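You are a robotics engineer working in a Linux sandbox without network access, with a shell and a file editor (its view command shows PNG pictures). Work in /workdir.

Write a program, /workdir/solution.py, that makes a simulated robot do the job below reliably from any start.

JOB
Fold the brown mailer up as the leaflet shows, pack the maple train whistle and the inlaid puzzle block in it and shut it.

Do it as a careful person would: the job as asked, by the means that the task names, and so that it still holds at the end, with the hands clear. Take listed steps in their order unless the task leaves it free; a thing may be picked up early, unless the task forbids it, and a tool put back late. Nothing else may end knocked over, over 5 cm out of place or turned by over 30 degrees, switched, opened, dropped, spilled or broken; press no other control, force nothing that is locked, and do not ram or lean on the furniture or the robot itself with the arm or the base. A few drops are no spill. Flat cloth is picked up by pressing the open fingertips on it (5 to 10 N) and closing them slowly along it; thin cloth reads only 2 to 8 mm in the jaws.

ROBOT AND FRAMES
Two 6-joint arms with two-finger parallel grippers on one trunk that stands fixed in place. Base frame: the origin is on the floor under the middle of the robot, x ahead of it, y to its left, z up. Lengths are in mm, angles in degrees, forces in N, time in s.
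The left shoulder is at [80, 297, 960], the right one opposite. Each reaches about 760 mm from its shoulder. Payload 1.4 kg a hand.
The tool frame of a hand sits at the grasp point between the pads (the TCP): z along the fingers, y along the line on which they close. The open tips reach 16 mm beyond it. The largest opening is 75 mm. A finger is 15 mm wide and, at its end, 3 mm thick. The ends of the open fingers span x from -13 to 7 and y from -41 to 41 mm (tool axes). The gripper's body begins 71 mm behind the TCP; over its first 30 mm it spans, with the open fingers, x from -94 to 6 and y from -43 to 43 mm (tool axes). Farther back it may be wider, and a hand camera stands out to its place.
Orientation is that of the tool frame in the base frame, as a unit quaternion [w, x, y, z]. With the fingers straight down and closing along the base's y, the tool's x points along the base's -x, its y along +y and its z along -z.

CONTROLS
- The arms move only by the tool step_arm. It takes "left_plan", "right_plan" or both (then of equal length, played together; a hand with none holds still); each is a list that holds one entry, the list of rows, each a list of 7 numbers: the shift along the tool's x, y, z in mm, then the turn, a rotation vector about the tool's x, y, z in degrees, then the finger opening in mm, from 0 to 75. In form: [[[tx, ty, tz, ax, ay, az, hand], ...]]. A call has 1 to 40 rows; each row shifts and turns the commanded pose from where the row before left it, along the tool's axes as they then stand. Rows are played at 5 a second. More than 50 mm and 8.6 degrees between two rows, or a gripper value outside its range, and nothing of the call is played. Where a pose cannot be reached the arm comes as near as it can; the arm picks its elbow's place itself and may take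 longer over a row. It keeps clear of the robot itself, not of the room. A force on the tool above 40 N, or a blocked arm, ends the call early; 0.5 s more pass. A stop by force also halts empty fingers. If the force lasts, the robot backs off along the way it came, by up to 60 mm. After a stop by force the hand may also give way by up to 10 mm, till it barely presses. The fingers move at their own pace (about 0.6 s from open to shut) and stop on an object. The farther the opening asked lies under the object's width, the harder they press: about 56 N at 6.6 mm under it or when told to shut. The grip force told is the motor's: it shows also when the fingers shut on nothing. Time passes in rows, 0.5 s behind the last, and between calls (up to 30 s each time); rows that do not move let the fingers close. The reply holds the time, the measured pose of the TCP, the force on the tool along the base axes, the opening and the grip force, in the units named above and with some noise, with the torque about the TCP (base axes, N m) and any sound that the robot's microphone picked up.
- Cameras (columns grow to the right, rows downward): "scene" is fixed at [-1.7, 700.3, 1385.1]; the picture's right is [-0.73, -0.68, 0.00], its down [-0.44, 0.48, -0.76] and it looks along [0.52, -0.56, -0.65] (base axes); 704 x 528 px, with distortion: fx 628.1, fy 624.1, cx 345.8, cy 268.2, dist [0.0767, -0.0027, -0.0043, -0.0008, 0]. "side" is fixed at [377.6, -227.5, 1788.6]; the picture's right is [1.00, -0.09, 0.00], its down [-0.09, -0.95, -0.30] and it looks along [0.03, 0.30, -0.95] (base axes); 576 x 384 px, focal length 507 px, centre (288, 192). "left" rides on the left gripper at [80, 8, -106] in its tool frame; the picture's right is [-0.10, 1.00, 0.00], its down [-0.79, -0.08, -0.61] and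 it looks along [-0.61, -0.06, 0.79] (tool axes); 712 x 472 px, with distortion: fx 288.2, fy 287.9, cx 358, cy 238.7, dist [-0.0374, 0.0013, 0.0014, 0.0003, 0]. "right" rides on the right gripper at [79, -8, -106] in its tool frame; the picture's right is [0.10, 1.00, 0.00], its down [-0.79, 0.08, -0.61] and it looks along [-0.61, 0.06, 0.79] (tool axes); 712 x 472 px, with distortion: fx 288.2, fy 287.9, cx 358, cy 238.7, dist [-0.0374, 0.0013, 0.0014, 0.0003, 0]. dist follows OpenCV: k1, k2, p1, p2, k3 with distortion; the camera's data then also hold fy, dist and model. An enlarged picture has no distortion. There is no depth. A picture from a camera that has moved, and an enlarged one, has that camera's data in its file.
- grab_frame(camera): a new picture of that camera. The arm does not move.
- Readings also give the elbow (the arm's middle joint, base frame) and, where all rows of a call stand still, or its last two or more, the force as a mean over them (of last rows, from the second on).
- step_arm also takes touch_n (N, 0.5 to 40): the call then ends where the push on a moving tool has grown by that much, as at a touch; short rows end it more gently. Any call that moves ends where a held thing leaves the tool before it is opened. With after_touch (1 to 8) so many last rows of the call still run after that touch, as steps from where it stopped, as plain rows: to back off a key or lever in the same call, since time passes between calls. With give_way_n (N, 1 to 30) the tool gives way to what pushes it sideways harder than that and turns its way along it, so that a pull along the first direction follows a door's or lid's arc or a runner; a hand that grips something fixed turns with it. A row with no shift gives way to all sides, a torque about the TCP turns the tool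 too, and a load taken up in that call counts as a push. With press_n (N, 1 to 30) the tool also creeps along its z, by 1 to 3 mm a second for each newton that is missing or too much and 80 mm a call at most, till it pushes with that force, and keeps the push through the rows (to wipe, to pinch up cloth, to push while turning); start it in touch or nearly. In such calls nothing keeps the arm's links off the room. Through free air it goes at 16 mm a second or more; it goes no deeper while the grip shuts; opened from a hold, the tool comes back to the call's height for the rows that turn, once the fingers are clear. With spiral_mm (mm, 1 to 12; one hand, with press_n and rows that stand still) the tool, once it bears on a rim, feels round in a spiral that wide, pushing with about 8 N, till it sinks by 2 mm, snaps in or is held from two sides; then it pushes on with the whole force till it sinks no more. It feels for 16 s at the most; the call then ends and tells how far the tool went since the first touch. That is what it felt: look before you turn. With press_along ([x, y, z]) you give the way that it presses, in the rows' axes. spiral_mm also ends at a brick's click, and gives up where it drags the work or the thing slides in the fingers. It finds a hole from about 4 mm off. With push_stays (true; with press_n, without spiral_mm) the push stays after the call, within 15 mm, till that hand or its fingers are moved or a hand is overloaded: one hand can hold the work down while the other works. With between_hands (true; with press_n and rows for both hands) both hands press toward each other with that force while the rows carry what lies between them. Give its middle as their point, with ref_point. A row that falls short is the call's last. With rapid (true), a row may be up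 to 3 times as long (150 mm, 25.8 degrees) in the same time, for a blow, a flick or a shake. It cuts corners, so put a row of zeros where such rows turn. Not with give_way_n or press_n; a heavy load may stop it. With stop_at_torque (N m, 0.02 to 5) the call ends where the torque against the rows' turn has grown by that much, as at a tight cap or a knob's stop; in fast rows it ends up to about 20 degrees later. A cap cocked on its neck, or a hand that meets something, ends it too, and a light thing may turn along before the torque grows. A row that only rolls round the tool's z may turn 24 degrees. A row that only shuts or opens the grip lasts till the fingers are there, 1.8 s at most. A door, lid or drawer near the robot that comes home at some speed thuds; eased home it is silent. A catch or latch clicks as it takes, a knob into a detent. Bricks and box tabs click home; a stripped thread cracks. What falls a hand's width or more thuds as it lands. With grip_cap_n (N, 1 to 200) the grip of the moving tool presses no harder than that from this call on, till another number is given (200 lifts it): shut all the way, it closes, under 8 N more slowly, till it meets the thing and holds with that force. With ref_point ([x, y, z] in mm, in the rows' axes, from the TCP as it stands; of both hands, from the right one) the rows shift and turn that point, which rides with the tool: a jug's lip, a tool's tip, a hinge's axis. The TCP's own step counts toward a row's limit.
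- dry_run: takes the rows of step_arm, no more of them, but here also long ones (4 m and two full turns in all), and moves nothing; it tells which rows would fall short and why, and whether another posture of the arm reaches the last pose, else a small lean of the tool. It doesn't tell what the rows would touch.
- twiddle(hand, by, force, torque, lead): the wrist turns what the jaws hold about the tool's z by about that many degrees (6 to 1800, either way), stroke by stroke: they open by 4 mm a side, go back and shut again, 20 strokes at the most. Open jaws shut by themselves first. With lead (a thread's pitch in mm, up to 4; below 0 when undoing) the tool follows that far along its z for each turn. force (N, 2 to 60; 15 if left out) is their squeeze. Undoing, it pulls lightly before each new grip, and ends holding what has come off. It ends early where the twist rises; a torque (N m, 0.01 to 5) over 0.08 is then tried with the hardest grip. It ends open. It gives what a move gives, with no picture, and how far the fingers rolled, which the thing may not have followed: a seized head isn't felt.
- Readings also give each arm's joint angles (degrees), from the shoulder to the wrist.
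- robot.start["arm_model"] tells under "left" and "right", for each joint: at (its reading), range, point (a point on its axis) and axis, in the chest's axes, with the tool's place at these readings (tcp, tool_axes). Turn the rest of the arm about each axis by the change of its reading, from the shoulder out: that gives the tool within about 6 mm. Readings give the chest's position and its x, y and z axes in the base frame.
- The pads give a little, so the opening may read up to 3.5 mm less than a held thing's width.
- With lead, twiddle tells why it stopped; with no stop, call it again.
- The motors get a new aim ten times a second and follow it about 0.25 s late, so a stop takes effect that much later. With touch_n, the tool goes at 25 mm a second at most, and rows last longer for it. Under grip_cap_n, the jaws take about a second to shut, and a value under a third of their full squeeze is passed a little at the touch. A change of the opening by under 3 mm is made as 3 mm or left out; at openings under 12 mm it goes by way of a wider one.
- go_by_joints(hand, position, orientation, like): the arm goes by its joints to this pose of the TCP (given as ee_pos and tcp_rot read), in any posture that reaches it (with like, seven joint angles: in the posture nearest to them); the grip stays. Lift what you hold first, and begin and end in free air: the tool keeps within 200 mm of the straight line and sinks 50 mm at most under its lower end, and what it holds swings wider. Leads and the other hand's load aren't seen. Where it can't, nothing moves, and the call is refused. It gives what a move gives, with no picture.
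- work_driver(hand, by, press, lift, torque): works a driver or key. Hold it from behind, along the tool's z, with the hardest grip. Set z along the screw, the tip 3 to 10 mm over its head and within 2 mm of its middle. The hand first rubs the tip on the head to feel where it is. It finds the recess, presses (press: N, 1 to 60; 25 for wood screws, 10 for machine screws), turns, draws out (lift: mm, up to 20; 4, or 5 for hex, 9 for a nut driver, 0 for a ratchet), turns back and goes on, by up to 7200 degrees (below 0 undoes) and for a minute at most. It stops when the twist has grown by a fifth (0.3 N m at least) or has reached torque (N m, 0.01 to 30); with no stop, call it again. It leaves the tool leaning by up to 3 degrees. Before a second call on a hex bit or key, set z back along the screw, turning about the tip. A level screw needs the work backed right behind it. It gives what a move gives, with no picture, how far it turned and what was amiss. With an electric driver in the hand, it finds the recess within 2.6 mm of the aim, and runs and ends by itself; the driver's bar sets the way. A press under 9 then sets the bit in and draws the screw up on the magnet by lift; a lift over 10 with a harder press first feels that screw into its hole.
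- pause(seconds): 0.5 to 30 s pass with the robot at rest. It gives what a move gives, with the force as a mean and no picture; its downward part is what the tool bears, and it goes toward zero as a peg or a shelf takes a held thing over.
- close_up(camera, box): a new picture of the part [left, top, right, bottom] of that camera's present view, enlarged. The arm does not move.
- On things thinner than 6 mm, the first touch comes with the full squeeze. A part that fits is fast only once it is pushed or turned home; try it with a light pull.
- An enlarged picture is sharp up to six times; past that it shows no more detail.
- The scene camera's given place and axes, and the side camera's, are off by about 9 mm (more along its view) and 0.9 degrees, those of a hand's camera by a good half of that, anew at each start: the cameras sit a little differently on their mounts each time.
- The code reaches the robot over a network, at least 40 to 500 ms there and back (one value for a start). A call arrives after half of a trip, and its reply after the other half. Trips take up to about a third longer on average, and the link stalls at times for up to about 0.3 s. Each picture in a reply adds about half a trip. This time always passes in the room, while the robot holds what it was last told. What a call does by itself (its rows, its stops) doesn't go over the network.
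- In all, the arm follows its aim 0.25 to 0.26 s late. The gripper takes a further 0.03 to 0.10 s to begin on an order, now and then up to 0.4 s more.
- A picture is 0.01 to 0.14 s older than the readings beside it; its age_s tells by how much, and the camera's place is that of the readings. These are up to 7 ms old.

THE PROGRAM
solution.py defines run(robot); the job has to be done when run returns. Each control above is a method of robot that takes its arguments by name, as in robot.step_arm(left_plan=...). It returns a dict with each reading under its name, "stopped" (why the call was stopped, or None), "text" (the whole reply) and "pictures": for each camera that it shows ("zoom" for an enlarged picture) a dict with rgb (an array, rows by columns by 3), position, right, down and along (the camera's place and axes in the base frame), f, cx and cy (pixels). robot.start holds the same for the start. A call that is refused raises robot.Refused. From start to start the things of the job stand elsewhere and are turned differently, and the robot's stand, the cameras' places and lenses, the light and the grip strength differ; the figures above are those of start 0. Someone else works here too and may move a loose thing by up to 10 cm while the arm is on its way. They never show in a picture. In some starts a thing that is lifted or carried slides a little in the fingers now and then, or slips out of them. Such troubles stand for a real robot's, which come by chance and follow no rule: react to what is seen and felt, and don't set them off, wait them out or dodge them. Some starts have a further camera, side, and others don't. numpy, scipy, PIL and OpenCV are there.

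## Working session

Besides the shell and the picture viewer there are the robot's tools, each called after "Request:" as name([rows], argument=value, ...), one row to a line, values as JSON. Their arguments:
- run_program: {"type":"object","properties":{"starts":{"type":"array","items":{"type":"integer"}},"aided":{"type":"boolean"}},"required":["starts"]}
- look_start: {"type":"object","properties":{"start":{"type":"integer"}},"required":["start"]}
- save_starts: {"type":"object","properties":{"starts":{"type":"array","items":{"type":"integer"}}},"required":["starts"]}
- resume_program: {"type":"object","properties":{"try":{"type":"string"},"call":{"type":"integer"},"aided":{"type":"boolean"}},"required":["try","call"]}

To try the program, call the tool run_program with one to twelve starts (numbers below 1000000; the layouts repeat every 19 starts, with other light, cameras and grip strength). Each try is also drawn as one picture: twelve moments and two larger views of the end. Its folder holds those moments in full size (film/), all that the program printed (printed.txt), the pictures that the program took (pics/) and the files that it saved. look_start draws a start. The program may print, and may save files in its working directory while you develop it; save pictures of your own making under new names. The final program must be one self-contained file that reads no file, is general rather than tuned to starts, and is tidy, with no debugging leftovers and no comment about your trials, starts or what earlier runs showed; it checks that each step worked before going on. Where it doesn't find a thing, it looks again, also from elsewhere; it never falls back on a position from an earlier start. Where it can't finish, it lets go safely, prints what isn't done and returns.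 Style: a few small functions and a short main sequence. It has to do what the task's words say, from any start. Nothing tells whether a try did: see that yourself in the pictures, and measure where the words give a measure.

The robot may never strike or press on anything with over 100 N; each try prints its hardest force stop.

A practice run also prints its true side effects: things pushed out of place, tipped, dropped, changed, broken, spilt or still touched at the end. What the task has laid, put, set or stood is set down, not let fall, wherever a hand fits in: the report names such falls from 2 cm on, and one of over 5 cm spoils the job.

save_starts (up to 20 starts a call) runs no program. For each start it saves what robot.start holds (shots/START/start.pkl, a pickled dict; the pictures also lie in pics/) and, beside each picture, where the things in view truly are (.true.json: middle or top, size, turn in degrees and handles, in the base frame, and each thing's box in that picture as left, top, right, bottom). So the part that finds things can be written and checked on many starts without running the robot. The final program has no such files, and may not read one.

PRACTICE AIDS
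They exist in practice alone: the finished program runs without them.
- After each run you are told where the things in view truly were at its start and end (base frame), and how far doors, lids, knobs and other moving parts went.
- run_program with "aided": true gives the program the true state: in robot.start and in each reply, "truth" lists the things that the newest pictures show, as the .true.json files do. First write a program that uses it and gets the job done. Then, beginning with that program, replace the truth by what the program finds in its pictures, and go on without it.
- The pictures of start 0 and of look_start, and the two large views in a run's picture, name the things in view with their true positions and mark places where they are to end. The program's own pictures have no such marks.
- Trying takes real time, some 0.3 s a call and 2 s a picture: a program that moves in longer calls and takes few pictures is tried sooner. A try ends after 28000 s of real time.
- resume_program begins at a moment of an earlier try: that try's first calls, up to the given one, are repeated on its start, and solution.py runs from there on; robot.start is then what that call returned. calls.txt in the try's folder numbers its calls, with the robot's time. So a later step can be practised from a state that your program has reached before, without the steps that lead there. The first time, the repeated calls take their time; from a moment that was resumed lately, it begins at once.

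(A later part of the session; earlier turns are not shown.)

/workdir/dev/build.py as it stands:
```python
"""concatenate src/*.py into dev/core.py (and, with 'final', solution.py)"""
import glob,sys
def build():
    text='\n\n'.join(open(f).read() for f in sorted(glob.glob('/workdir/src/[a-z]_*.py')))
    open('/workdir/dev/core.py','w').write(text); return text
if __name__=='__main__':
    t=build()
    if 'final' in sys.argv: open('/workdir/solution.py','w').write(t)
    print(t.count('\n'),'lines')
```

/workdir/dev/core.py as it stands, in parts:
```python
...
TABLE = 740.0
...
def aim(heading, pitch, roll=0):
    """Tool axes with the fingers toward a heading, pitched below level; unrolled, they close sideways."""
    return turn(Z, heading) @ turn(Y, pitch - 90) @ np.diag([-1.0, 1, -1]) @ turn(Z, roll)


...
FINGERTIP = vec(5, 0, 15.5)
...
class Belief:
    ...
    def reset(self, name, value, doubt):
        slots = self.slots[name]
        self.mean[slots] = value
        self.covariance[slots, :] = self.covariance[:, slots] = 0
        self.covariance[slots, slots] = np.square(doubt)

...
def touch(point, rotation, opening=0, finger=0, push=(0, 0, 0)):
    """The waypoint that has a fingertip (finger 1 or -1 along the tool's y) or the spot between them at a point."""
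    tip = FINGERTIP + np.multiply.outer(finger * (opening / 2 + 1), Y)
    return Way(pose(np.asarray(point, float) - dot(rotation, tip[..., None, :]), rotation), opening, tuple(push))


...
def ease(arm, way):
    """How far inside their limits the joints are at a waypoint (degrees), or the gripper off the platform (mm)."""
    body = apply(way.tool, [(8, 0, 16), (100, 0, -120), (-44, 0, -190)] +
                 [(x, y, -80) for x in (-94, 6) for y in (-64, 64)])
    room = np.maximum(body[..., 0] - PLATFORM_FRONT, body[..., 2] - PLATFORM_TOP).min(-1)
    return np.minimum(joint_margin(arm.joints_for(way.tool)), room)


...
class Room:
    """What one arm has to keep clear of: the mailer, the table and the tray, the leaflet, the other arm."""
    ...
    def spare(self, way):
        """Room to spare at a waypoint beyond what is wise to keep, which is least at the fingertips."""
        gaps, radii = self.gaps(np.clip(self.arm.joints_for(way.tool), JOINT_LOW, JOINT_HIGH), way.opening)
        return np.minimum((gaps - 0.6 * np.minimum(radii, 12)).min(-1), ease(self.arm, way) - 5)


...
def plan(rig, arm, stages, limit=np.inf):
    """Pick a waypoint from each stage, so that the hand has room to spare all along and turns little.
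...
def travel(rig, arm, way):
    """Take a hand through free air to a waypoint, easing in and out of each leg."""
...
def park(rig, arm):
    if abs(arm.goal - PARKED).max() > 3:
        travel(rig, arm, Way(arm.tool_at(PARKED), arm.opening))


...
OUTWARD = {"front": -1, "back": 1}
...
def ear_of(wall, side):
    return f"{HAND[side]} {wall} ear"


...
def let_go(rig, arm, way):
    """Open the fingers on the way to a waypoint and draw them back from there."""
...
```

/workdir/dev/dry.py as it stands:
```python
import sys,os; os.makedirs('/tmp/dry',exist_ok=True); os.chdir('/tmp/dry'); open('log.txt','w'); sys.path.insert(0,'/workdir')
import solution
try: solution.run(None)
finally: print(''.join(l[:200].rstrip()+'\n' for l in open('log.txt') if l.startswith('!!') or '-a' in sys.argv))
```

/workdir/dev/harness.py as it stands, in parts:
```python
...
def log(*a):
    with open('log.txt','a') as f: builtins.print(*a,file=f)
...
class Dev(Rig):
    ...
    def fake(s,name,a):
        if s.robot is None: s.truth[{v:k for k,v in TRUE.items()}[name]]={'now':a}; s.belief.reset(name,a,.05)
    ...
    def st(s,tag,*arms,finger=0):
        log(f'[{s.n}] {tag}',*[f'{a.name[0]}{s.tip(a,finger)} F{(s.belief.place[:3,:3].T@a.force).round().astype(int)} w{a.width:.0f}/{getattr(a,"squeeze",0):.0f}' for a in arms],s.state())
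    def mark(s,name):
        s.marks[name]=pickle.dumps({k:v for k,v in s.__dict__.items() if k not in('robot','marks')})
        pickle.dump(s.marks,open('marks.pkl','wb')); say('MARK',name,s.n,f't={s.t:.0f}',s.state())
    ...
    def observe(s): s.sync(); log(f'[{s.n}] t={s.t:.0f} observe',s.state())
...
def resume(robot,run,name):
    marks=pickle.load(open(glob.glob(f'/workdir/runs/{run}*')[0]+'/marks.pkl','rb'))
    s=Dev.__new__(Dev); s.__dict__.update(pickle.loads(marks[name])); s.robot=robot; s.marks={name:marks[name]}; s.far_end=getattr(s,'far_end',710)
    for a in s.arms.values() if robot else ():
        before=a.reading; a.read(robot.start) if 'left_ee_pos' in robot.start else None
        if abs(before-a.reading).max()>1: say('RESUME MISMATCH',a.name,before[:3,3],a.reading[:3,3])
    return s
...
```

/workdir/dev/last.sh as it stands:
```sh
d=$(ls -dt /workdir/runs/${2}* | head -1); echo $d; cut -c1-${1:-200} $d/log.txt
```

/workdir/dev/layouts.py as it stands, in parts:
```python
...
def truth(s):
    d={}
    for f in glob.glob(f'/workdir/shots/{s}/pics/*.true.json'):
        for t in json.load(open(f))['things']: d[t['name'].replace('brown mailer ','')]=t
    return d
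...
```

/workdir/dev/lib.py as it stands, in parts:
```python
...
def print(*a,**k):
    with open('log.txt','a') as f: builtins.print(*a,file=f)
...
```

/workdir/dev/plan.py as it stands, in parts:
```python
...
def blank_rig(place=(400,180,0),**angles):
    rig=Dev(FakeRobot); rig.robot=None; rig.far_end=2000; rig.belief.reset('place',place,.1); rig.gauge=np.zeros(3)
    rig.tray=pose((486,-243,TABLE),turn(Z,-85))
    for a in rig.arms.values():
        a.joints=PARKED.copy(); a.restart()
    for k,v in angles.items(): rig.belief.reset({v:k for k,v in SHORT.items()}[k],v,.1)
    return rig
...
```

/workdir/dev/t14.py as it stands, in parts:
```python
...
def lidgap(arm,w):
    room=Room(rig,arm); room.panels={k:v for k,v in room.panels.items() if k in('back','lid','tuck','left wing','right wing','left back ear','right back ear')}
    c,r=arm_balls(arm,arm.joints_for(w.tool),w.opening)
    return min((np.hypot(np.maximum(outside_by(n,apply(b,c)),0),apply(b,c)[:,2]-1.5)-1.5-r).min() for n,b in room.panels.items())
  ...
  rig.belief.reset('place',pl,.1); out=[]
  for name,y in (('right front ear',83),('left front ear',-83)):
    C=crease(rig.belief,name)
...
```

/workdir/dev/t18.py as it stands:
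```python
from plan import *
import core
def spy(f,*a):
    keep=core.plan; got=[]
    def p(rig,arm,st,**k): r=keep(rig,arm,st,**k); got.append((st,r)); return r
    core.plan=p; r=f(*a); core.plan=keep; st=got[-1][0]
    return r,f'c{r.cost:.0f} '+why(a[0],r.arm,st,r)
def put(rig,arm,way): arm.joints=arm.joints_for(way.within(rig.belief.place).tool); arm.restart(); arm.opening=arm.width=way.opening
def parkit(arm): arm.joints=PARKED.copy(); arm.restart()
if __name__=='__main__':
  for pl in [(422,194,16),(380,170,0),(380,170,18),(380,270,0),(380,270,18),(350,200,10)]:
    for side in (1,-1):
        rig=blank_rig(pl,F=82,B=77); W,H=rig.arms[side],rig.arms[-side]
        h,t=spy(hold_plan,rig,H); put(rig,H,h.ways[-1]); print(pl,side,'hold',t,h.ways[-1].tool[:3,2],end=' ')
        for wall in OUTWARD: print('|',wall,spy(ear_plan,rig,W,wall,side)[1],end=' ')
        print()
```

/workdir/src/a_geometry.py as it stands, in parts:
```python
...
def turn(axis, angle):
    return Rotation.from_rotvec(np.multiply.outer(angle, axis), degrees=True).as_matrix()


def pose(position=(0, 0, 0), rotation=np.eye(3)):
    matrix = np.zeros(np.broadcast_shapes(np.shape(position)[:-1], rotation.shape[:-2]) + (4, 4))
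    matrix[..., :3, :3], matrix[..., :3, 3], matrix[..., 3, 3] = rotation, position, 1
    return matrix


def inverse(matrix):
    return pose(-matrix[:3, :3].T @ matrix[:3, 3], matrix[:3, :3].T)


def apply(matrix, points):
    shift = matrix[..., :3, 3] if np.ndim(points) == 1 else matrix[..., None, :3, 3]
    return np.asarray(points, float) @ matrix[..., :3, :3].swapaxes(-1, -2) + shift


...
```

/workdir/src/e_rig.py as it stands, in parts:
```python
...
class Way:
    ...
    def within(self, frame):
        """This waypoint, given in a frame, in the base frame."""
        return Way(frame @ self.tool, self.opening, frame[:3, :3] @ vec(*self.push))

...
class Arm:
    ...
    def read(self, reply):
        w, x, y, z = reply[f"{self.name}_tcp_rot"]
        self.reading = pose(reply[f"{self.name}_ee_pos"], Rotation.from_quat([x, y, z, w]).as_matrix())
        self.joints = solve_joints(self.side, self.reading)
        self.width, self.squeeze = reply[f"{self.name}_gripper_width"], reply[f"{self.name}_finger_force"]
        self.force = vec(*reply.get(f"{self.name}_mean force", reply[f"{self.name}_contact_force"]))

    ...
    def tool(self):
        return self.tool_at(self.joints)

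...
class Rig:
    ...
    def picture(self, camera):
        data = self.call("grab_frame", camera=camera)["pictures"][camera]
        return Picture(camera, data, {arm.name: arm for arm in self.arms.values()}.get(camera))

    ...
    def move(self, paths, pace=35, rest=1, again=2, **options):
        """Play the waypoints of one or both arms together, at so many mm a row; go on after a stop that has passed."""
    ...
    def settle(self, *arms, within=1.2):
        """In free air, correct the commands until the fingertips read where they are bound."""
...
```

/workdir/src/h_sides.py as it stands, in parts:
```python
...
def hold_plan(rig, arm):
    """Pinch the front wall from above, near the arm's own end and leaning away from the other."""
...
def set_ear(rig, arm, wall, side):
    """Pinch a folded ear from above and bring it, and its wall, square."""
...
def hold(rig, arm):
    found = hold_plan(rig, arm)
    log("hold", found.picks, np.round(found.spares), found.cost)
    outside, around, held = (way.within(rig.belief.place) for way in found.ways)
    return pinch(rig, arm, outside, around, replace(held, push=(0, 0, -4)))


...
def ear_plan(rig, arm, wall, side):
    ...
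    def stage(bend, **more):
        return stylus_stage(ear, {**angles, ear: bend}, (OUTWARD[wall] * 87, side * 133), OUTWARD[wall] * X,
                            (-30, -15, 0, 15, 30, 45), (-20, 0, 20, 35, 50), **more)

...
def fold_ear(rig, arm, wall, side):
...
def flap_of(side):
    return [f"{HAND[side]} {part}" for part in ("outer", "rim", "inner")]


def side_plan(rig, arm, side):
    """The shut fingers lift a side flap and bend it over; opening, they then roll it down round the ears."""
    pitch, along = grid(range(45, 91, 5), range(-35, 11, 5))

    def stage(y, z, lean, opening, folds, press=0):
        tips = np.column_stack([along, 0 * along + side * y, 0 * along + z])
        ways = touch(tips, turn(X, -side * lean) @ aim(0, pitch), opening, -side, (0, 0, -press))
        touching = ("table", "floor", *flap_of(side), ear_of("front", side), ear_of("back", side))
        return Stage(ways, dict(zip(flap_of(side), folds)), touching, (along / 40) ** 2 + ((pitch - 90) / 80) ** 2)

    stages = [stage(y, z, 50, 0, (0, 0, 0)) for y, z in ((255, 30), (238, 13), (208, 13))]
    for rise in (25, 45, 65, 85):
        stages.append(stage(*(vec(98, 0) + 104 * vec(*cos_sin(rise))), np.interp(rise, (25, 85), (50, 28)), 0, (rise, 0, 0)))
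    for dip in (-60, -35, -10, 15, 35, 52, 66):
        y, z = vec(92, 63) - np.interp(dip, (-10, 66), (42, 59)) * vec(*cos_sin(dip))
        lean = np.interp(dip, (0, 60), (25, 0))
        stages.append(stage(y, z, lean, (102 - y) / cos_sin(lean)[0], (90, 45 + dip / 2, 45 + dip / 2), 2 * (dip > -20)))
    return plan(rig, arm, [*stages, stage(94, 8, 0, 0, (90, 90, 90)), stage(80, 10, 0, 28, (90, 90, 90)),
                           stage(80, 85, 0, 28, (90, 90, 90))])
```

```bash
cd /workdir; cat runs/046*/solution.py; sh dev/last.sh 180 046; cat runs/048*/solution.py; cat runs/040*/solution.py; sh dev/last.sh 160 040
```

```text
import sys; sys.path.insert(0,'/workdir/dev')
from plan import *
def run(robot):
    rig=resume(robot,'044','set'); L,R=rig.left,rig.right
    side=1
    W,H=rig.arms[side],rig.arms[-side]
    P=rig.belief.place; held=H.way
    found=side_plan(rig,W,side); ways=[w.within(P) for w in found.ways]; log(np.round(found.spares),found.cost)
    travel(rig,W,ways[0]); rig.settle(W)
    tilt=P@pose((0,-side*150,0),turn(X,side*7))@pose((0,side*150,0))@inverse(P)
    rig.move({H:[replace(held.within(tilt),push=(0,0,0))]},pace=4)
    rig.move({W:ways[1:3]},pace=10)
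    rig.move({W:[ways[3]],H:[held]},pace=6)
    rig.move({W:ways[4:10]},pace=10)
    rig.move({W:ways[10:-2]},pace=6,rest=4); rig.st('shut',W,H); rig.mark('shut')
    for cap in (20,10,5):
        rig.move({W:[ways[-3]]},rest=5,grip_cap_n=cap); rig.st(f'cap{cap}',W)
    for f in (4,8,12,16):
        rig.move({W:[replace(ways[-3],push=(0,0,-f))]},rest=4); rig.st(f'press{f}',W)
    rig.move({W:[ways[-3]]},rest=4,grip_cap_n=200)
    rig.move({W:ways[-2:]},pace=10); rig.st('out',W)
    rig.mark('side')
/workdir/runs/046_start9
[20. 23. 23. 32. 36. 25. 18. 14. 13. 15. 13. 10. 10.  9.  9.  9. 13.] 2.2363194855233015
[220] come l[  0.5 259.   30.6] F[ 0 -1  1] w0/40 F=88 B=84 Lf=91 Lb=90 Rf=79 Rb=-1 | [419. 187.  14.] z741 t0
[228] shut l[-3.7 92.9 10.6] F[0 0 1] w8/50 r[-61.2 -37.5  24. ] F[-2 -2  3] w2/53 F=89 B=84 LO=90 LT=70 LI=110 Lf=90 Lb=90 RO=1 RT=1 RI=2 Rf=79 Rb=-1 | [420. 184.  14.] z741 t0
MARK shut 228 t=763 F=89 B=84 LO=90 LT=70 LI=110 Lf=90 Lb=90 RO=1 RT=1 RI=2 Rf=79 Rb=-1 | [420. 184.  14.] z741 t0
[229] cap20 l[-3.6 93.1 10.6] F[ 0 -1  2] w9/23 F=88 B=84 LO=90 LT=70 LI=110 Lf=90 Lb=90 RO=1 RT=1 RI=2 Rf=79 Rb=-1 | [420. 184.  14.] z741 t0
[230] cap10 l[-3.8 92.4 10.6] F[1 0 1] w9/12 F=88 B=84 LO=90 LT=70 LI=110 Lf=90 Lb=90 RO=1 RT=1 RI=2 Rf=79 Rb=-1 | [420. 184.  14.] z741 t0
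[231] cap5 l[-3.6 92.7 10.6] F[1 0 2] w9/6 F=88 B=84 LO=90 LT=70 LI=110 Lf=90 Lb=90 RO=1 RT=1 RI=2 Rf=79 Rb=-1 | [420. 184.  14.] z741 t0
[232] press4 l[-4.2 93.  10.1] F[0 0 4] w9/6 F=88 B=84 LO=90 LT=70 LI=110 Lf=90 Lb=90 RO=1 RT=1 RI=2 Rf=79 Rb=-1 | [420. 184.  14.] z741 t0
[233] press8 l[-4.6 93.4  9.5] F[ 1 -1  7] w9/6 F=88 B=84 LO=90 LT=70 LI=110 Lf=90 Lb=90 RO=1 RT=1 RI=2 Rf=79 Rb=-1 | [420. 184.  14.] z741 t0
[234] press12 l[-5.3 93.4  8.4] F[1 0 9] w9/6 F=88 B=84 LO=90 LT=70 LI=110 Lf=90 Lb=90 RO=1 RT=1 RI=2 Rf=79 Rb=-1 | [420. 184.  14.] z741 t0
[235] press16 l[-7.7 94.1  4.9] F[ 2 -1 10] w9/7 F=88 B=84 LO=90 LT=71 LI=109 Lf=90 Lb=90 RO=1 RT=1 RI=2 Rf=79 Rb=-1 | [420. 184.  14.] z741 t0
[237] out l[-2.5 92.6 84.2] F[ 0  0 -1] w29/0 F=88 B=82 LO=51 LT=41 LI=65 Lf=90 Lb=89 RT=1 RI=2 Rf=79 Rb=-1 | [418. 186.  14.] z742 t0
MARK side 237 t=779 F=88 B=82 LO=51 LT=41 LI=65 Lf=90 Lb=89 RT=1 RI=2 Rf=79 Rb=-1 | [418. 186.  14.] z742 t0
import sys; sys.path.insert(0,'/workdir/dev')
from plan import *
def run(robot):
    rig=resume(robot,'046','shut'); L,R=rig.left,rig.right
    side=1; W,H=L,R; P=rig.belief.place
    def way(z,lean,w,pitch,inward=1.5,down=0): return touch((-5,side*100.5,z),turn(X,-side*lean)@aim(0,pitch),w,side,(0,-side*inward,-down)).within(P)
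    for tag,w in (('o14',way(10,0,14,70)),('o20',way(12,0,20,70)),('o26',way(20,0,26,70)),('up',way(42,0,32,70)),('l25',way(44,25,32,72)),('l52',way(44,52,32,75)),('down',way(31,52,32,75)),
                  *[(f'p{f}',way(31,52,32,75,1,f)) for f in (5,10,15,20)],('off',way(40,52,32,75,0,0))):
        rig.move({W:[w]},pace=6,rest=3); rig.st(tag,W,finger=side)
    rig.move({W:[W.way.shifted(-50*W.way.tool[:3,2]+15*Z)]},pace=8,rest=8); rig.st('out',W)
    rig.mark('side')
import sys; sys.path.insert(0,'/workdir/dev')
from plan import *
def run(robot):
    rig=resume(robot,'039','F'); L,R=rig.left,rig.right
    for side in (1,-1):
        W,H=rig.arms[side],rig.arms[-side]
        rig.observe(); hold(rig,H)
        for wall in OUTWARD:
            rig.observe(); fold_ear(rig,W,wall,side)
        if side==1:
            park(rig,W); let_go(rig,H,H.way); park(rig,H)
    rig.mark('ears')
/workdir/runs/040_start9
[150] t=471 observe F=85 B=77 Lf=-14 Lb=-4 RT=1 Rf=-4 Rb=-1 | [422. 194.  16.] z741 t0
hold [np.int64(76), np.int64(76), np.int64(76)] [16. 16.  7.] 0.2999759234026462
[155] around r[-61.5 -44.   42.8] F[-3 -2  1] w33/0 F=85 B=77 Lf=-14 Lb=-4 RT=1 RI=1 Rf=-4 Rb=-1 | [422. 194.  16.] z741 t0
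[156] shut r[-61.6 -49.9  29.8] F[-3 -1  2] w2/53 F=92 B=76 Lf=-14 Lb=-4 RT=1 RI=1 Rf=-4 Rb=-1 | [419. 192.  15.] z741 t0
[156] t=486 observe F=92 B=76 Lf=-14 Lb=-4 RT=1 RI=1 Rf=-4 Rb=-1 | [419. 192.  15.] z741 t0
ear front 1 [ 1.  9. 12. 21. 21. 21. 11. 14. 13. 16. 31.] 4.806621575141411
[162] half l[-19.5 112.1  33.7] F[-2  1  1] w0/40 F=92 B=76 Lf=62 Lb=-4 RT=1 RI=1 Rf=-4 Rb=-1 | [427. 189.  14.] z742 t0
[164] swept l[-35.5  65.2  32. ] F[1 1 1] w0/41 F=92 B=76 Lf=152 Lb=-4 RT=1 RI=1 Rf=-4 Rb=-1 | [426. 189.  14.] z741 t0
[165] clear l[-14.2 145.9  76.3] F[-1  0 -1] w0/41 F=92 B=76 Lf=91 Lb=-4 RT=1 RI=1 Rf=-4 Rb=-1 | [426. 189.  14.] z741 t0
[165] t=526 observe F=92 B=76 Lf=91 Lb=-4 RT=1 RI=1 Rf=-4 Rb=-1 | [426. 189.  14.] z741 t0
ear back 1 [12.  9. 17. 16. 20. 23. 19. 15. 10. 22. 41.] 5.025922080604351
[169] half l[ 32.4 108.   36. ] F[ 2  1 -1] w0/40 F=92 B=76 Lf=91 Lb=74 RT=1 RI=1 Rf=-4 Rb=-1 | [425. 189.  15.] z741 t0
[171] swept l[48.7 62.7 34.8] F[ 1  1 -1] w0/41 F=92 B=66 Lf=91 Lb=152 RT=1 RI=1 Rf=-3 Rb=-1 | [426. 189.  14.] z741 t0
[172] clear l[ 26.2 147.   76.6] F[ 0 -1 -2] w0/41 F=92 B=66 Lf=91 Lb=91 RT=1 RI=1 Rf=-3 Rb=-1 | [426. 189.  14.] z741 t0
[175] away r[-56.2 -74.7  69.1] F[2 2 0] w32/0 F=85 B=66 Lf=91 Lb=91 RT=1 RI=1 Rf=-3 Rb=-1 | [426. 189.  14.] z741 t0
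[176] t=578 observe F=85 B=66 Lf=91 Lb=91 RT=1 RI=1 Rf=-3 Rb=-1 | [426. 189.  14.] z741 t0
hold [np.int64(78), np.int64(78), np.int64(78)] [16. 12. 13.] 0.23842505550555454
[182] around l[-61.2  28.5  47.8] F[0 1 2] w32/0 F=85 B=66 Lf=91 Lb=91 RT=1 RI=1 Rf=-3 Rb=-1 | [426. 189.  14.] z741 t0
[183] shut l[-61.7  32.2  42.4] F[-1  0  2] w2/54 F=90 B=67 Lf=91 Lb=91 RT=1 RI=1 Rf=-3 Rb=-1 | [424. 188.  14.] z742 t0
[183] t=593 observe F=90 B=67 Lf=91 Lb=91 RT=1 RI=1 Rf=-3 Rb=-1 | [424. 188.  14.] z742 t0
ear front -1 [10. 14. 19. 23. 24. 19. 17. 13.  5. 23. 37.] 3.905422551058958
[189] half r[ -19.3 -106.2   36.2] F[-3 -2  0] w0/41 F=90 B=67 Lf=91 Lb=91 RT=1 RI=1 Rf=78 Rb=-1 | [424. 189.  15.] z741 t0
[191] swept r[-36.9 -61.6  30.1] F[ 2  0 -1] w0/41 F=90 B=67 Lf=91 Lb=91 RT=1 RI=1 Rf=149 Rb=-1 | [424. 189.  15.] z741 t0
[192] clear r[ -27.1 -139.2   80.8] F[ 3  2 -1] w0/41 F=90 B=67 Lf=91 Lb=91 RT=1 RI=1 Rf=89 Rb=-1 | [424. 189.  15.] z741 t0
[192] t=636 observe F=90 B=67 Lf=91 Lb=91 RT=1 RI=1 Rf=89 Rb=-1 | [424. 189.  15.] z741 t0
ear back -1 [-21. -23.   5.  20.  19.  16.   9.  11.   7.  20.  27.] 3257.932802068876
!! reach 198 (-16, 0, 'right', [26.0, 91.0, 14.0, 88.0, 36.0, -27.0])
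[199] half r[ 15.1 -97.5   7.6] F[3 0 0] w0/41 F=89 B=69 Lf=91 Lb=91 Rf=89 Rb=-1 | [426. 189.  15.] z741 t0
[201] swept r[ 36.5 -55.9   6.9] F[3 1 3] w0/41 F=90 B=69 Lf=91 Lb=90 Rf=89 Rb=-1 | [427. 191.  15.] z741 t0
[202] clear r[  -3.3 -134.8   42.9] F[ 2  1 -1] w0/41 F=90 B=70 Lf=91 Lb=90 Rf=79 Rb=-1 | [423. 189.  14.] z741 t0
MARK ears 202 t=681 F=90 B=70 Lf=91 Lb=90 Rf=79 Rb=-1 | [423. 189.  14.] z741 t0
```

View /workdir/runs/050_start9/film.png

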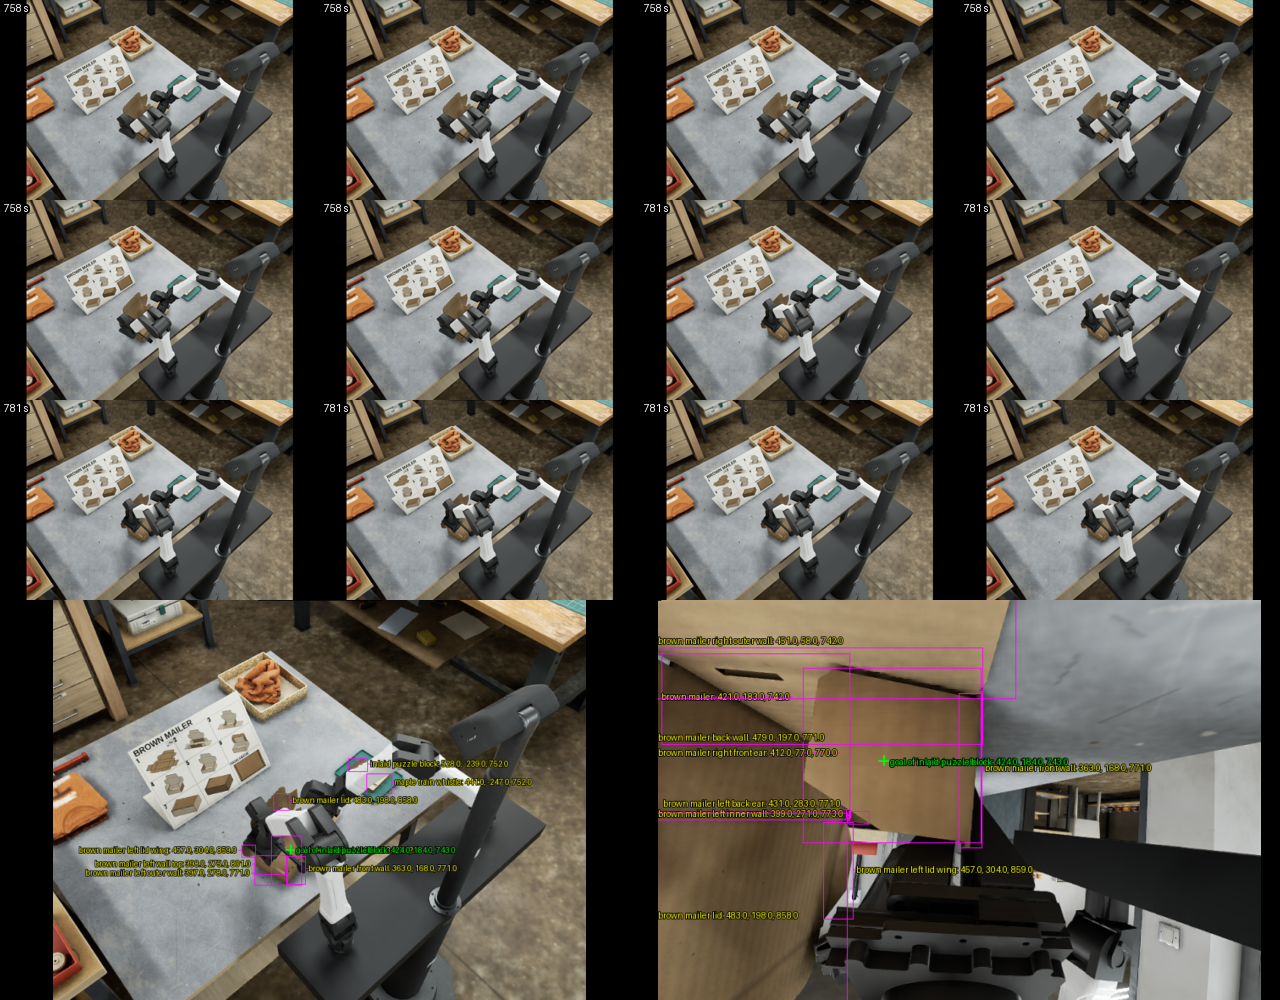

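```bash
cd /workdir; python3 - <<'E'
import json
t=json.load(open('shots/9/pics/000_scene.true.json'))
t=t if isinstance(t,list) else t.get('things',t)
for x in (t if isinstance(t,list) else [t])[:40]:
    if any(k in json.dumps(x) for k in ('left wall top','lid"','tuck','whistle','block','"brown mailer"','left lid')): print(json.dumps(x)[:600])
E
cat dev/model.py | head -120
```

```text
{"name": "brown mailer", "centre": [409.0, 166.0, 741.0], "size": [196.0, 118.0, 3.0], "yaw": -82.0, "tilt": 0, "foot_top_z": [740.0, 743.0], "box": [275, 296, 351, 374]}
{"name": "maple train whistle", "centre": [441.0, -247.0, 752.0], "size": [110.0, 32.0, 17.0], "yaw": -82.0, "tilt": 0, "foot_top_z": [744.0, 761.0], "box": [412, 222, 447, 255]}
{"name": "inlaid puzzle block", "centre": [528.0, -239.0, 752.0], "size": [75.0, 48.0, 17.0], "yaw": -89.0, "tilt": 0, "foot_top_z": [744.0, 761.0], "box": [390, 209, 421, 235]}
{"name": "brown mailer left wall top", "centre": [386.0, 326.0, 741.0], "moves": "turns", "axis": [0.99, 0.14, 0.0], "pivot": [386.0, 322.0, 741.0], "now": 0.0, "shut_open": [90.0, 0.0], "box": [257, 364, 293, 392]}
from geo import *
import cv2
from scipy.spatial import ConvexHull, cKDTree
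from scipy.spatial.distance import cdist
def mir(p): return [(x,-y) for x,y in p][::-1]
def sym(p): return p+mir(p)
EAR=[(62,95),(116,95),(114,125.5),(100,150.3),(66,150.3),(62,147)]
PAN={'base':(None,None,None,sym([(59,98.2),(-59,98.2)])),
 'F':('base',(-59,0),(0,1),sym([(-59,95.7),(-118.3,95.7)])),
 'B':('base',(59,0),(0,-1),sym([(118.5,95.7),(59,95.7)])),
 'lid':('B',(118.3,0),(0,-1),sym([(233.7,88),(118.5,88)])),
 'tuck':('lid',(233.7,0),(0,-1),sym([(286.5,60),(284,71),(276,80),(264,82.7),(233.7,82.7)]))}
for s,k in ((1,'L'),(-1,'R')):
    m=(lambda p:p) if s>0 else mir
    PAN[k+'O']=('base',(0,98.2*s),(s,0),m([(60.6,98.2),(60.6,157.5),(-60.6,157.5),(-60.6,98.2)]))
    PAN[k+'T']=(k+'O',(0,157.3*s),(s,0),m([(56.6,157.3),(56.6,164),(-56.6,164),(-56.6,157.3)]))
    PAN[k+'I']=(k+'T',(0,164*s),(s,0),m([(56.3,164),(53.6,222),(-53.6,222),(-56.3,164)]))
    PAN[k+'f']=('F',(0,95*s),(s,0),m([(-x,y) for x,y in EAR][::-1]))
    PAN[k+'b']=('B',(0,95*s),(s,0),m(EAR))
    PAN[k+'W']=('lid',(0,87.7*s),(s,0),m([(121.5,88),(227,88),(209.5,137.5),(170.5,137.5),(154,129.5),(141,121),(132,113),(126,105),(122.3,96)]))
def frames(ang,B=np.eye(4)):
    out={}
    for k,(par,p,ax,_) in PAN.items():
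        if par is None: out[k]=B; continue
        R=rot([*ax,0],ang.get(k,0)); c=A([*p,1.5]); out[k]=out[par]@T(c-R@c,R)
    return out
def hull_points(V,step):
    H=ConvexHull(V); pts=[]
    for t in H.simplices:
        a,b,c=V[t]; n=max(1,int(np.ceil(max(np.linalg.norm(a-b),np.linalg.norm(a-c),np.linalg.norm(b-c))/step)))
        i,j=np.meshgrid(np.arange(n+1),np.arange(n+1)); ok=i+j<=n
        pts.append(a+np.outer(i[ok]/n,b-a)+np.outer(j[ok]/n,c-a))
    pts=np.vstack(pts); _,u=np.unique(np.round(pts/(step*.7)),axis=0,return_index=True)
    return np.vstack([pts[u],V])
def boxV(x,y,z): return A([(a,b,c) for a in x for b in y for c in z],float)
SEC=[(16,-4,2.3,0),(0,-18,4.5,0),(-13,-30,7,0),(-40,-58,18,1.5),(-52,-90,23,2.5),(-60,-94,26,3),(-71,-94,26,3)]
FINGER=[np.vstack([boxV((x,8),(yi,yo),(z,)) for z,x,yo,yi in SEC[i:i+2]]) for i in range(len(SEC)-1)]
ring=lambda r,z:A([(-44+r*np.cos(a),r*np.sin(a),z) for a in np.arange(12)*np.pi/6])
BODY={'plate':boxV((-94,6),(-43,43),(-71,-92)),'motor':np.vstack([ring(30,-92),ring(30,-195)]),'plug':boxV((-94,-72),(-16,16),(-92,-111)),
      'stalk':boxV((-15,80),(-12,12),(-118,-129)),'cam':boxV((-12,12),(-12,12),(-12,12))@rot([0,1,0],-37.5).T+[87,0,-118]}
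FP=np.vstack([hull_points(V,3 if i<3 else 5) for i,V in enumerate(FINGER)]); BP={k:hull_points(V*A([1,1.6 if k=='cam' else 1,1]),8) for k,V in BODY.items()}
def gripper_parts(g): return {'f+':FP+[0,g/2,0],'f-':(FP+[0,g/2,0])*[1,-1,1],**BP}
def spheres(hand,q):
    P,ax,M=links(hand,q); O,S,E,Pp,W,_=P; n=ax[1]; ya=ax[4]*SIDE[hand]
    fo=unit(Pp-E); a=rot(n,13.77)@fo; K=Pp-245*a
    out=[]
    for u,v,r in ((S,E,40),(E,K,42),(K,Pp,35),(Pp-20*n,Pp+20*n,36),(W+25*ya,W+50*ya,36),(Pp,W+50*ya,30)):
        for t in np.linspace(0,1,int(np.linalg.norm(u-v)/20)+2): out.append([*(u+(v-u)*t),r])
    return A(out)
def robot_cloud(hand,M,g,coarse=True):
    pts=np.vstack(list(gripper_parts(g).values()))
    if coarse: pts=pts[::5]
    q=ik(hand,M); S=spheres(hand,q) if q is not None else np.zeros((0,4))
    return tf(M,pts),S
def arm_gap(Ml,gl,Mr,gr):
    (pl,sl),(pr,sr)=robot_cloud('left',Ml,gl),robot_cloud('right',Mr,gr)
    d=cKDTree(pl).query(pr)[0].min()
    for p,s in ((pl,sr),(pr,sl)):
        if len(s): d=min(d,(cdist(p,s[:,:3])-s[:,3]).min())
    if len(sl) and len(sr): d=min(d,(cdist(sl[:,:3],sr[:,:3])-sl[:,3:]-sr[:,3]).min())
    return d
def body_gap(hand,M):
    p,s=robot_cloud(hand,M,75); s=s[-14:]
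    f=lambda p:np.where((p[:,0]<160)&(p[:,2]<868),np.maximum(p[:,0]-160,p[:,2]-868),np.hypot(np.maximum(p[:,0]-160,0),np.maximum(p[:,2]-868,0)))
    return min(f(p).min(),(f(s)-s[:,3]).min() if len(s) else 999)
def panel_dist(k,Fk,pts):
    """signed distance of points to panel k"""
    L=tf(inv(Fk),pts); V=A(PAN[k][3],float); E=np.roll(V,-1,0)-V; N=np.column_stack([E[:,1],-E[:,0]]); N/=np.linalg.norm(N,axis=1)[:,None]
    if ((V.mean(0)-V[0])@N[0])>0: N=-N
    d2=((L[:,None,:2]-V)*N).sum(2).max(1); dz=np.abs(L[:,2]-1.5)-1.5
    return np.where((d2<0)&(dz<0),np.maximum(d2,dz),np.hypot(np.maximum(d2,0),np.maximum(dz,0)))
def box_gaps(M,g,ang,B=np.eye(4),hand=None,lim=12):
    Fs=frames(ang,B); out={}
    for part,pts in gripper_parts(g).items():
        W=tf(M,pts)
        for k in PAN:
            d=panel_dist(k,Fs[k],W); i=d.argmin()
            if d[i]<lim and d[i]<out.get(k,(99,))[0]: out[k]=(round(float(d[i]),1),part,pts[i].round().astype(int).tolist())
        z=tf(inv(B),W)[:,2].min()
        if z<lim and z<out.get('table',(99,))[0]: out['table']=(round(float(z),1),part)
    if hand and ik(hand,M) is not None:
        S=spheres(hand,ik(hand,M))
        for k in PAN:
            d=(panel_dist(k,Fs[k],S[:,:3])-S[:,3]).min()
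            if d<lim: out[k+'/arm']=round(float(d))
    return out
def draw(ang,B,hands,eye,size=460,span=520,centre=(20,0,60)):
    """orthographic z-buffer-free sketch; hands: {hand:(M,g)}"""
    v=-unit(eye); r=unit(np.cross(v,[0,0,1.] if abs(v[2])<.99 else [1,0,0])); d=np.cross(v,r); Rb=B[:3,:3]; v,r,d=Rb@v,Rb@r,Rb@d; c=tf(B,centre)
    P=[];C=[]
    for k,Fk in frames(ang,B).items():
        V=A(PAN[k][3],float); lo,hi=V.min(0),V.max(0); G=np.stack(np.meshgrid(np.arange(lo[0],hi[0],.7),np.arange(lo[1],hi[1],.7)),-1).reshape(-1,2); G=np.column_stack([G,np.full(len(G),1.5)])
        E=np.roll(V,-1,0)-V; N=np.column_stack([E[:,1],-E[:,0]]); N/=np.linalg.norm(N,axis=1)[:,None]
        if ((V.mean(0)-V[0])@N[0])>0: N=-N
        e=((G[:,None,:2]-V)*N).sum(2).max(1); G=G[e<0]; e=e[e<0]
        sh=.55+.45*abs(Fk[:3,2]@unit([.3,.5,.8])); P.append(tf(Fk,G)); C.append(np.where(e[:,None]>-1.5,A([30,50,70]),A([120,175,215])*sh))
    for h,(M,g) in hands.items():
        col=A([200,110,60] if h=='left' else [70,70,210]); global DENSE
        if 'DENSE' not in globals(): DENSE=(np.vstack([hull_points(V,.9) for V in FINGER]),np.vstack([hull_points(V,1) for V in BODY.values()]))
        pts=np.vstack([DENSE[0]+[0,g/2,0],(DENSE[0]+[0,g/2,0])*[1,-1,1],DENSE[1]]); W=tf(M,pts); P.append(W); C.append(col*np.clip(.75-((W-M[:3,3])@v)[:,None]/250+.12*np.sin(pts[:,2:]/3),.25,1.2))
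        q=ik(h,M)
        if q is not None:
            u=np.random.default_rng(0).normal(size=(1500,3)); u/=np.linalg.norm(u,axis=1)[:,None]
            for s in spheres(h,q)[-22:]: P.append(s[:3]+u*s[3]); C.append(np.tile(col*.8,(len(u),1)))
    P=np.vstack(P)-c; C=np.vstack(C); o=np.argsort(-(P@v)); P=P[o]; C=C[o]
    x=(P@r*size/span+size/2).astype(int); y=(P@d*size/span+size/2).astype(int); ok=(x>=0)&(y>=0)&(x<size)&(y<size)
    im=np.full((size,size,3),235,np.uint8); im[y[ok],x[ok]]=np.clip(C[ok],0,255); return im
```

```bash
cd /workdir; cat >> src/h_sides.py <<'E'


def latch(rig, arm, side, shut):
    """With the rolled-down wall squeezed between the fingers, lean the hand inward till the tabs click into their slots."""
    centre, rig.heard = apply(shut.tool, FINGERTIP) * (1, 0, 0) + (0, side * 94.5, 10), ""

    def way(lean, press):
        return touch(centre, turn(X, side * lean) @ shut.tool[:3, :3], push=(0, 0, -press)).within(rig.belief.place)

    for lean, press in ((0, 8), (4, 10), (8, 12), (12, 14), (16, 16), (20, 16), (24, 16)):
        rig.move({arm: [way(lean, press)]}, pace=6, rest=3)
        rig.st(f"lean {lean}", arm)
    rig.move({arm: [way(10, 10), way(0, 4)]}, pace=6)
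    return "click" in rig.heard


def fold_side(rig, arm, holder, side):
    """Tip the mailer so that the fingers get under a side flap, then roll the flap up, over and down."""
    found, place, held = side_plan(rig, arm, side), rig.belief.place, holder.way
    log("side", side, np.round(found.spares), found.cost)
    ways = [way.within(place) for way in found.ways]
    pivot = place @ pose((0, -side * (100 if rig.belief[flap_of(-side)[0]] > 60 else 150), 0))
    travel(rig, arm, ways[0])
    rig.settle(arm)
    rig.move({holder: [replace(held.within(pivot @ pose(rotation=turn(X, side * 7.5)) @ inverse(pivot)), push=(0, 0, 0))]}, pace=4)
    rig.move({arm: ways[1:3]}, pace=10)
    rig.st("under", arm)
    rig.move({arm: [ways[3]], holder: [held]}, pace=6)
    rig.move({arm: ways[4:10]}, pace=10)
    rig.st("over", arm)
    rig.move({arm: ways[10:-2]}, pace=6, rest=4)
    rig.st("shut", arm, holder)
    latch(rig, arm, side, found.ways[-3])
    rig.move({arm: ways[-2:]}, pace=10)
    rig.st("out", arm)


def carry(rig, arm, target):
    """Slide the mailer, which a hand holds by a wall, to another place."""
    held = arm.way.within(inverse(rig.belief.place))
    places = [pose((x, y, TABLE), turn(Z, heading)) for x, y, heading in np.linspace(rig.belief["place"], target, 6)]
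    rig.move({arm: [replace(held.within(place), push=(0, 0, 0)) for place in places]}, pace=10, rest=3)
    rig.st("carried", arm)
E
cd dev; python3 build.py; cd ..
cat > solution.py <<'E'
import sys; sys.path.insert(0,'/workdir/dev')
from plan import *
def run(robot):
    rig=resume(robot,'050','side'); L,R=rig.left,rig.right
    park(rig,L); rig.observe()
    carry(rig,R,(370,185,3))
    if robot is None: rig.truth['brown mailer']['centre']=[370,185,741]; rig.truth['brown mailer']['yaw']=-87
    let_go(rig,R,R.way); park(rig,R); rig.observe()
    hold(rig,L); rig.observe(); rig.mark('held')
    fold_ear(rig,R,'back',-1); rig.fake('right back ear',90); rig.observe()
    set_ear(rig,R,'back',-1); rig.observe(); rig.mark('set')
    fold_side(rig,R,L,-1); rig.observe(); rig.mark('side')
    park(rig,R); let_go(rig,L,L.way); park(rig,L); rig.observe(); rig.picture('scene'); rig.mark('open')
E
python3 dev/dry.py -a | cut -c1-150 | grep -v '^\[' 
```

```text
1166 lines
MARK held 250 t=781 F=89 B=88 lid=-1 LO=90 LT=79 LI=100 Lf=90 Lb=90 RT=1 RI=2 Rf=79 Rb=-1 | [370. 185.   3.] z741 t0
MARK set 260 t=781 F=89 B=88 lid=-1 LO=90 LT=79 LI=100 Lf=90 Lb=90 RT=1 RI=2 Rf=79 Rb=90 | [370. 185.   3.] z741 t0
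MARK side 275 t=781 F=89 B=88 lid=-1 LO=90 LT=79 LI=100 Lf=90 Lb=90 RT=1 RI=2 Rf=79 Rb=90 | [370. 185.   3.] z741 t0
MARK open 280 t=781 F=89 B=88 lid=-1 LO=90 LT=79 LI=100 Lf=90 Lb=90 RT=1 RI=2 Rf=79 Rb=90 | [370. 185.   3.] z741 t0
hold [np.int64(66), np.int64(66), np.int64(66)] [15. 13. 11.] 0.406703926759562
MARK held 250 t=781 F=89 B=88 lid=-1 LO=90 LT=79 LI=100 Lf=90 Lb=90 RT=1 RI=2 Rf=79 Rb=-1 | [370. 185.   3.] z741 t0
ear back -1 [25. 20. 23. 24. 23. 16.  8.  7.  4. 14. 28.] 4.961594735803899
set 20 [11.  9.  8.  2.  9.] 0.8057292690813105
MARK set 260 t=781 F=89 B=88 lid=-1 LO=90 LT=79 LI=100 Lf=90 Lb=90 RT=1 RI=2 Rf=79 Rb=90 | [370. 185.   3.] z741 t0
side -1 [25. 16. 23. 38. 50. 28. 20. 14. 17. 14. 14. 12. 12. 11. 10. 11. 16.] 2.6768625704994196
!! hands gap 271 (0, 0)
!! hands gap 272 (-14, 0)
!! reach 272 (-4, 0, 'right', [59.0, 80.0, 26.0, 75.0, 126.0, 46.0])
!! hands gap 273 (-27, 0)
!! reach 273 (-16, 0, 'right', [59.0, 86.0, 14.0, 84.0, 128.0, 47.0])
MARK side 275 t=781 F=89 B=88 lid=-1 LO=90 LT=79 LI=100 Lf=90 Lb=90 RT=1 RI=2 Rf=79 Rb=90 | [370. 185.   3.] z741 t0
MARK open 280 t=781 F=89 B=88 lid=-1 LO=90 LT=79 LI=100 Lf=90 Lb=90 RT=1 RI=2 Rf=79 Rb=90 | [370. 185.   3.] z741 t0
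```

```bash
cd /workdir; cat dev/layouts.py | head -40; python3 - <<'E'
import json,glob
for i in range(19):
    d={}
    for f in glob.glob(f'/workdir/shots/{i}/pics/*.true.json'):
        t=json.load(open(f)); t=t if isinstance(t,list) else t.get('things',t)
        for x in t:
            if x['name'] in('brown mailer','maple train whistle','inlaid puzzle block') or 'mailer' not in x['name']: d[x['name']]=(x.get('centre'),x.get('yaw'))
    print(i,' '.join(f"{k.split()[-1]} {[int(v) for v in c[:2]]} {y}" for k,(c,y) in sorted(d.items()) if c and 'goal' not in k))
E
ls my | head -50
```

```text
import json,glob,numpy as np
from geo import *
def truth(s):
    d={}
    for f in glob.glob(f'/workdir/shots/{s}/pics/*.true.json'):
        for t in json.load(open(f))['things']: d[t['name'].replace('brown mailer ','')]=t
    return d
if __name__=='__main__':
  for s in range(19):
    d=truth(s); m=d.get('brown mailer'); t=d.get('order tray')
    if not m: print(s,list(d)); continue
    B=T([*m['centre'][:2],740],rot([0,0,1],m['yaw']+90))
    others=[(k,v['centre'],v.get('size')) for k,v in d.items() if 'moves' not in v and k not in('brown mailer','inside','order tray','maple train whistle','inlaid puzzle block')]
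    print(s,m['centre'][:2],(m['yaw']+90+180)%360-180,'tray',t and (t['centre'][:2],t['size'][:2],t['yaw'],tf(inv(B),t['centre']).round()[:2]),[ (d[k]['centre'][:2],d[k]['yaw']) for k in('maple train whistle','inlaid puzzle block') if k in d],others)
0 mailer [315, 253] -114.0 block [511, -93] -55.0 whistle [444, -148] -48.0
1 mailer [330, 99] -103.0 block [293, -346] 165.0 whistle [310, -261] 172.0 tray [302, -305] 169.0
2 mailer [371, 273] -82.0 block [562, -179] -80.0 whistle [478, -200] -73.0
3 mailer [468, 237] -53.0 block [506, -168] -153.0 whistle [461, -93] -146.0 tray [485, -132] -149.0
4 mailer [332, 276] -74.0 block [490, -92] -18.0 whistle [468, -176] -11.0
5 mailer [389, 175] -127.0 block [510, -171] -19.0 whistle [487, -255] -12.0
6 mailer [397, 57] -103.0 block [623, -336] -78.0 whistle [540, -360] -71.0
7 mailer [264, 111] -87.0 block [305, -288] -146.0 whistle [251, -220] -139.0
8 mailer [329, 240] -68.0 block [511, -139] -140.0 whistle [450, -77] -133.0
9 mailer [409, 166] -82.0 block [528, -239] -89.0 whistle [441, -247] -82.0
10 mailer [467, 205] -58.0 block [473, -172] 123.0 whistle [543, -120] 130.0
11 mailer [356, 51] -96.0 block [418, -378] -169.0 whistle [396, -294] -162.0 tray [407, -337] -165.0
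12 mailer [367, 205] -111.0 block [413, -207] -139.0 whistle [352, -146] -132.0
13 mailer [299, 222] -95.0 block [436, -115] 39.0 whistle [495, -179] 46.0
14 mailer [303, 160] -83.0 block [504, -246] -44.0 whistle [448, -312] -37.0
15 mailer [418, 30] -86.0 block [389, -339] 117.0 whistle [463, -294] 124.0 tray [425, -318] 121.0
16 mailer [325, 108] -86.0 block [381, -283] -103.0 whistle [295, -268] -96.0 tray [340, -276] -99.0
17 mailer [472, 242] -129.0 block [547, -113] -37.0 whistle [500, -187] -30.0
18 mailer [276, 164] -64.0 block [421, -289] -124.0 whistle [346, -246] -117.0 tray [385, -268] -120.0
blank.png
fits.pkl
leaf.png
m.png
rect.png
scenes_0.png
scenes_12.png
scenes_18.png
scenes_6.png
slot.png
```

```bash
cd /workdir; python3 - <<'E'
import re
s=open('src/h_sides.py').read()
s=s.replace('''    return plan(rig, arm, [*stages, stage(94, 8, 0, 0, (90, 90, 90)), stage(80, 10, 0, 28, (90, 90, 90)),
                           stage(80, 85, 0, 28, (90, 90, 90))])''','''    return plan(rig, arm, [*stages, stage(94, 8, 0, 0, (90, 90, 90)), stage(80, 10, 0, 28, (90, 90, 90)),
                           stage(80, 85, 0, 28, (90, 90, 90))])''')
E
cat > dev/t22.py <<'E'
from t18 import *
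def latch_ease(rig,arm,side):
    best=[]
    for pitch in range(45,91,5):
        w=touch((-5,side*94.5,10),turn(X,side*22)@aim(0,pitch)).within(rig.belief.place)
        best.append((min(ease(arm,w),Room(rig,arm,None,{},('table','floor',*flap_of(side),ear_of('front',side),ear_of('back',side))).spare(w)+5),pitch))
    return '%.0f@%d'%max(best)
side=int(sys.argv[1])
for x in (350,380,410):
  for y in (130,170,210,250):
    out=[]
    for h in (-15,0,15,30):
        rig=blank_rig((x,y,h),F=86,B=77); rig.tray=pose((0,-900,0)); W,H=rig.arms[side],rig.arms[-side]
        le=latch_ease(rig,W,side)
        hp=hold_plan(rig,H); put(rig,H,hp.ways[-1])
        e=[ear_plan(rig,W,wall,side).cost for wall in OUTWARD]
        for k in('left front ear','left back ear','right front ear','right back ear'): rig.belief.reset(k,90,.1)
        sp=side_plan(rig,W,side)
        out.append(f'h{min(hp.cost,99):.0f} e{min(e[0],99):.0f},{min(e[1],99):.0f} s{min(sp.cost,99):.0f} L{le}'.ljust(26))
    print(x,y,*out,flush=True)
E
cd dev; time (python3 t22.py -1 > /tmp/a.txt & python3 t22.py 1 > /tmp/b.txt; wait); cat /tmp/a.txt; echo; cat /tmp/b.txt
```

```text
350 130 h1 e7,5 s6 L14@65          h0 e6,5 s2 L18@65          h0 e5,5 s2 L18@65          h1 e3,11 s2 L18@65        
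350 170 h1 e7,5 s6 L2@55           h0 e5,5 s2 L12@65          h0 e5,6 s2 L18@65          h1 e4,13 s2 L18@65        
350 210 h2 e7,6 s6 L-26@65         h1 e5,5 s2 L-4@50          h0 e5,8 s2 L10@60          h1 e4,99 s2 L10@60        
350 250 h3 e7,6 s8 L-29@70         h1 e5,5 s2 L-17@65         h0 e5,9 s2 L-4@50          h1 e4,99 s2 L3@55         
380 130 h1 e5,5 s2 L10@65          h0 e5,5 s2 L18@65          h0 e4,8 s2 L18@65          h0 e3,25 s2 L18@65        
380 170 h1 e5,5 s2 L-9@45          h0 e5,5 s2 L10@60          h0 e5,8 s2 L15@65          h0 e3,64 s2 L18@65        
380 210 h2 e5,5 s2 L-24@60         h1 e5,5 s2 L-9@45          h0 e5,9 s2 L3@55           h0 e4,99 s2 L10@60        
380 250 h3 e5,6 s4 L-27@60         h1 e5,5 s2 L-17@65         h0 e5,11 s2 L-9@45         h0 e4,99 s3 L-4@50        
410 130 h1 e5,5 s2 L10@60          h0 e5,5 s2 L18@65          h0 e4,9 s2 L18@65          h0 e3,66 s2 L18@65        
410 170 h1 e5,5 s2 L-20@45         h0 e5,5 s2 L3@55           h0 e4,9 s2 L10@60          h0 e4,99 s2 L12@65        
410 210 h2 e5,5 s2 L-23@50         h0 e5,6 s2 L-9@45          h0 e4,12 s2 L3@55          h0 e4,99 s3 L3@55         
410 250 h3 e5,6 s45 L-25@50        h1 e5,8 s3 L-16@70         h0 e5,38 s3 L-9@45         h0 e4,99 s4 L-4@50        

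350 130 h0 e3,5 s2 L18@65          h0 e4,5 s2 L18@65          h0 e8,4 s6 L17@65          h0 e11,4 s99 L15@65       
350 170 h0 e3,6 s2 L18@65          h0 e4,5 s2 L18@65          h0 e8,4 s6 L17@65          h0 e13,4 s99 L15@65       
350 210 h0 e3,7 s2 L18@65          h0 e3,5 s2 L18@65          h0 e7,4 s6 L17@65          h0 e13,3 s99 L15@65       
350 250 h0 e3,8 s3 L18@65          h0 e3,5 s2 L18@65          h0 e6,5 s6 L17@65          h0 e12,4 s99 L15@65       
380 130 h0 e3,7 s2 L18@65          h0 e3,5 s2 L18@65          h0 e6,4 s2 L18@65          h0 e7,4 s99 L18@65        
380 170 h0 e3,8 s2 L18@65          h0 e3,5 s2 L18@65          h0 e5,4 s2 L18@65          h0 e8,3 s99 L18@65        
380 210 h0 e3,9 s2 L18@65          h0 e3,5 s2 L18@65          h0 e4,5 s2 L18@65          h0 e8,4 s99 L18@65        
380 250 h0 e3,9 s3 L18@65          h0 e3,6 s2 L18@65          h0 e4,5 s2 L18@65          h0 e8,4 s99 L18@65        
410 130 h0 e3,9 s2 L18@65          h0 e3,5 s2 L18@65          h0 e4,4 s2 L18@65          h0 e6,4 s99 L18@65        
410 170 h0 e3,9 s2 L18@65          h0 e3,5 s2 L18@65          h0 e4,5 s2 L18@65          h0 e7,3 s99 L18@65        
410 210 h0 e3,11 s3 L18@65         h0 e3,6 s2 L18@65          h0 e3,5 s2 L18@65          h0 e7,4 s99 L18@65        
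410 250 h0 e3,12 s3 L18@65         h0 e3,9 s2 L18@65          h0 e3,5 s2 L18@65          h0 e6,4 s99 L18@65        
real	2m44.106s
user	5m13.069s
sys	0m12.250s
```

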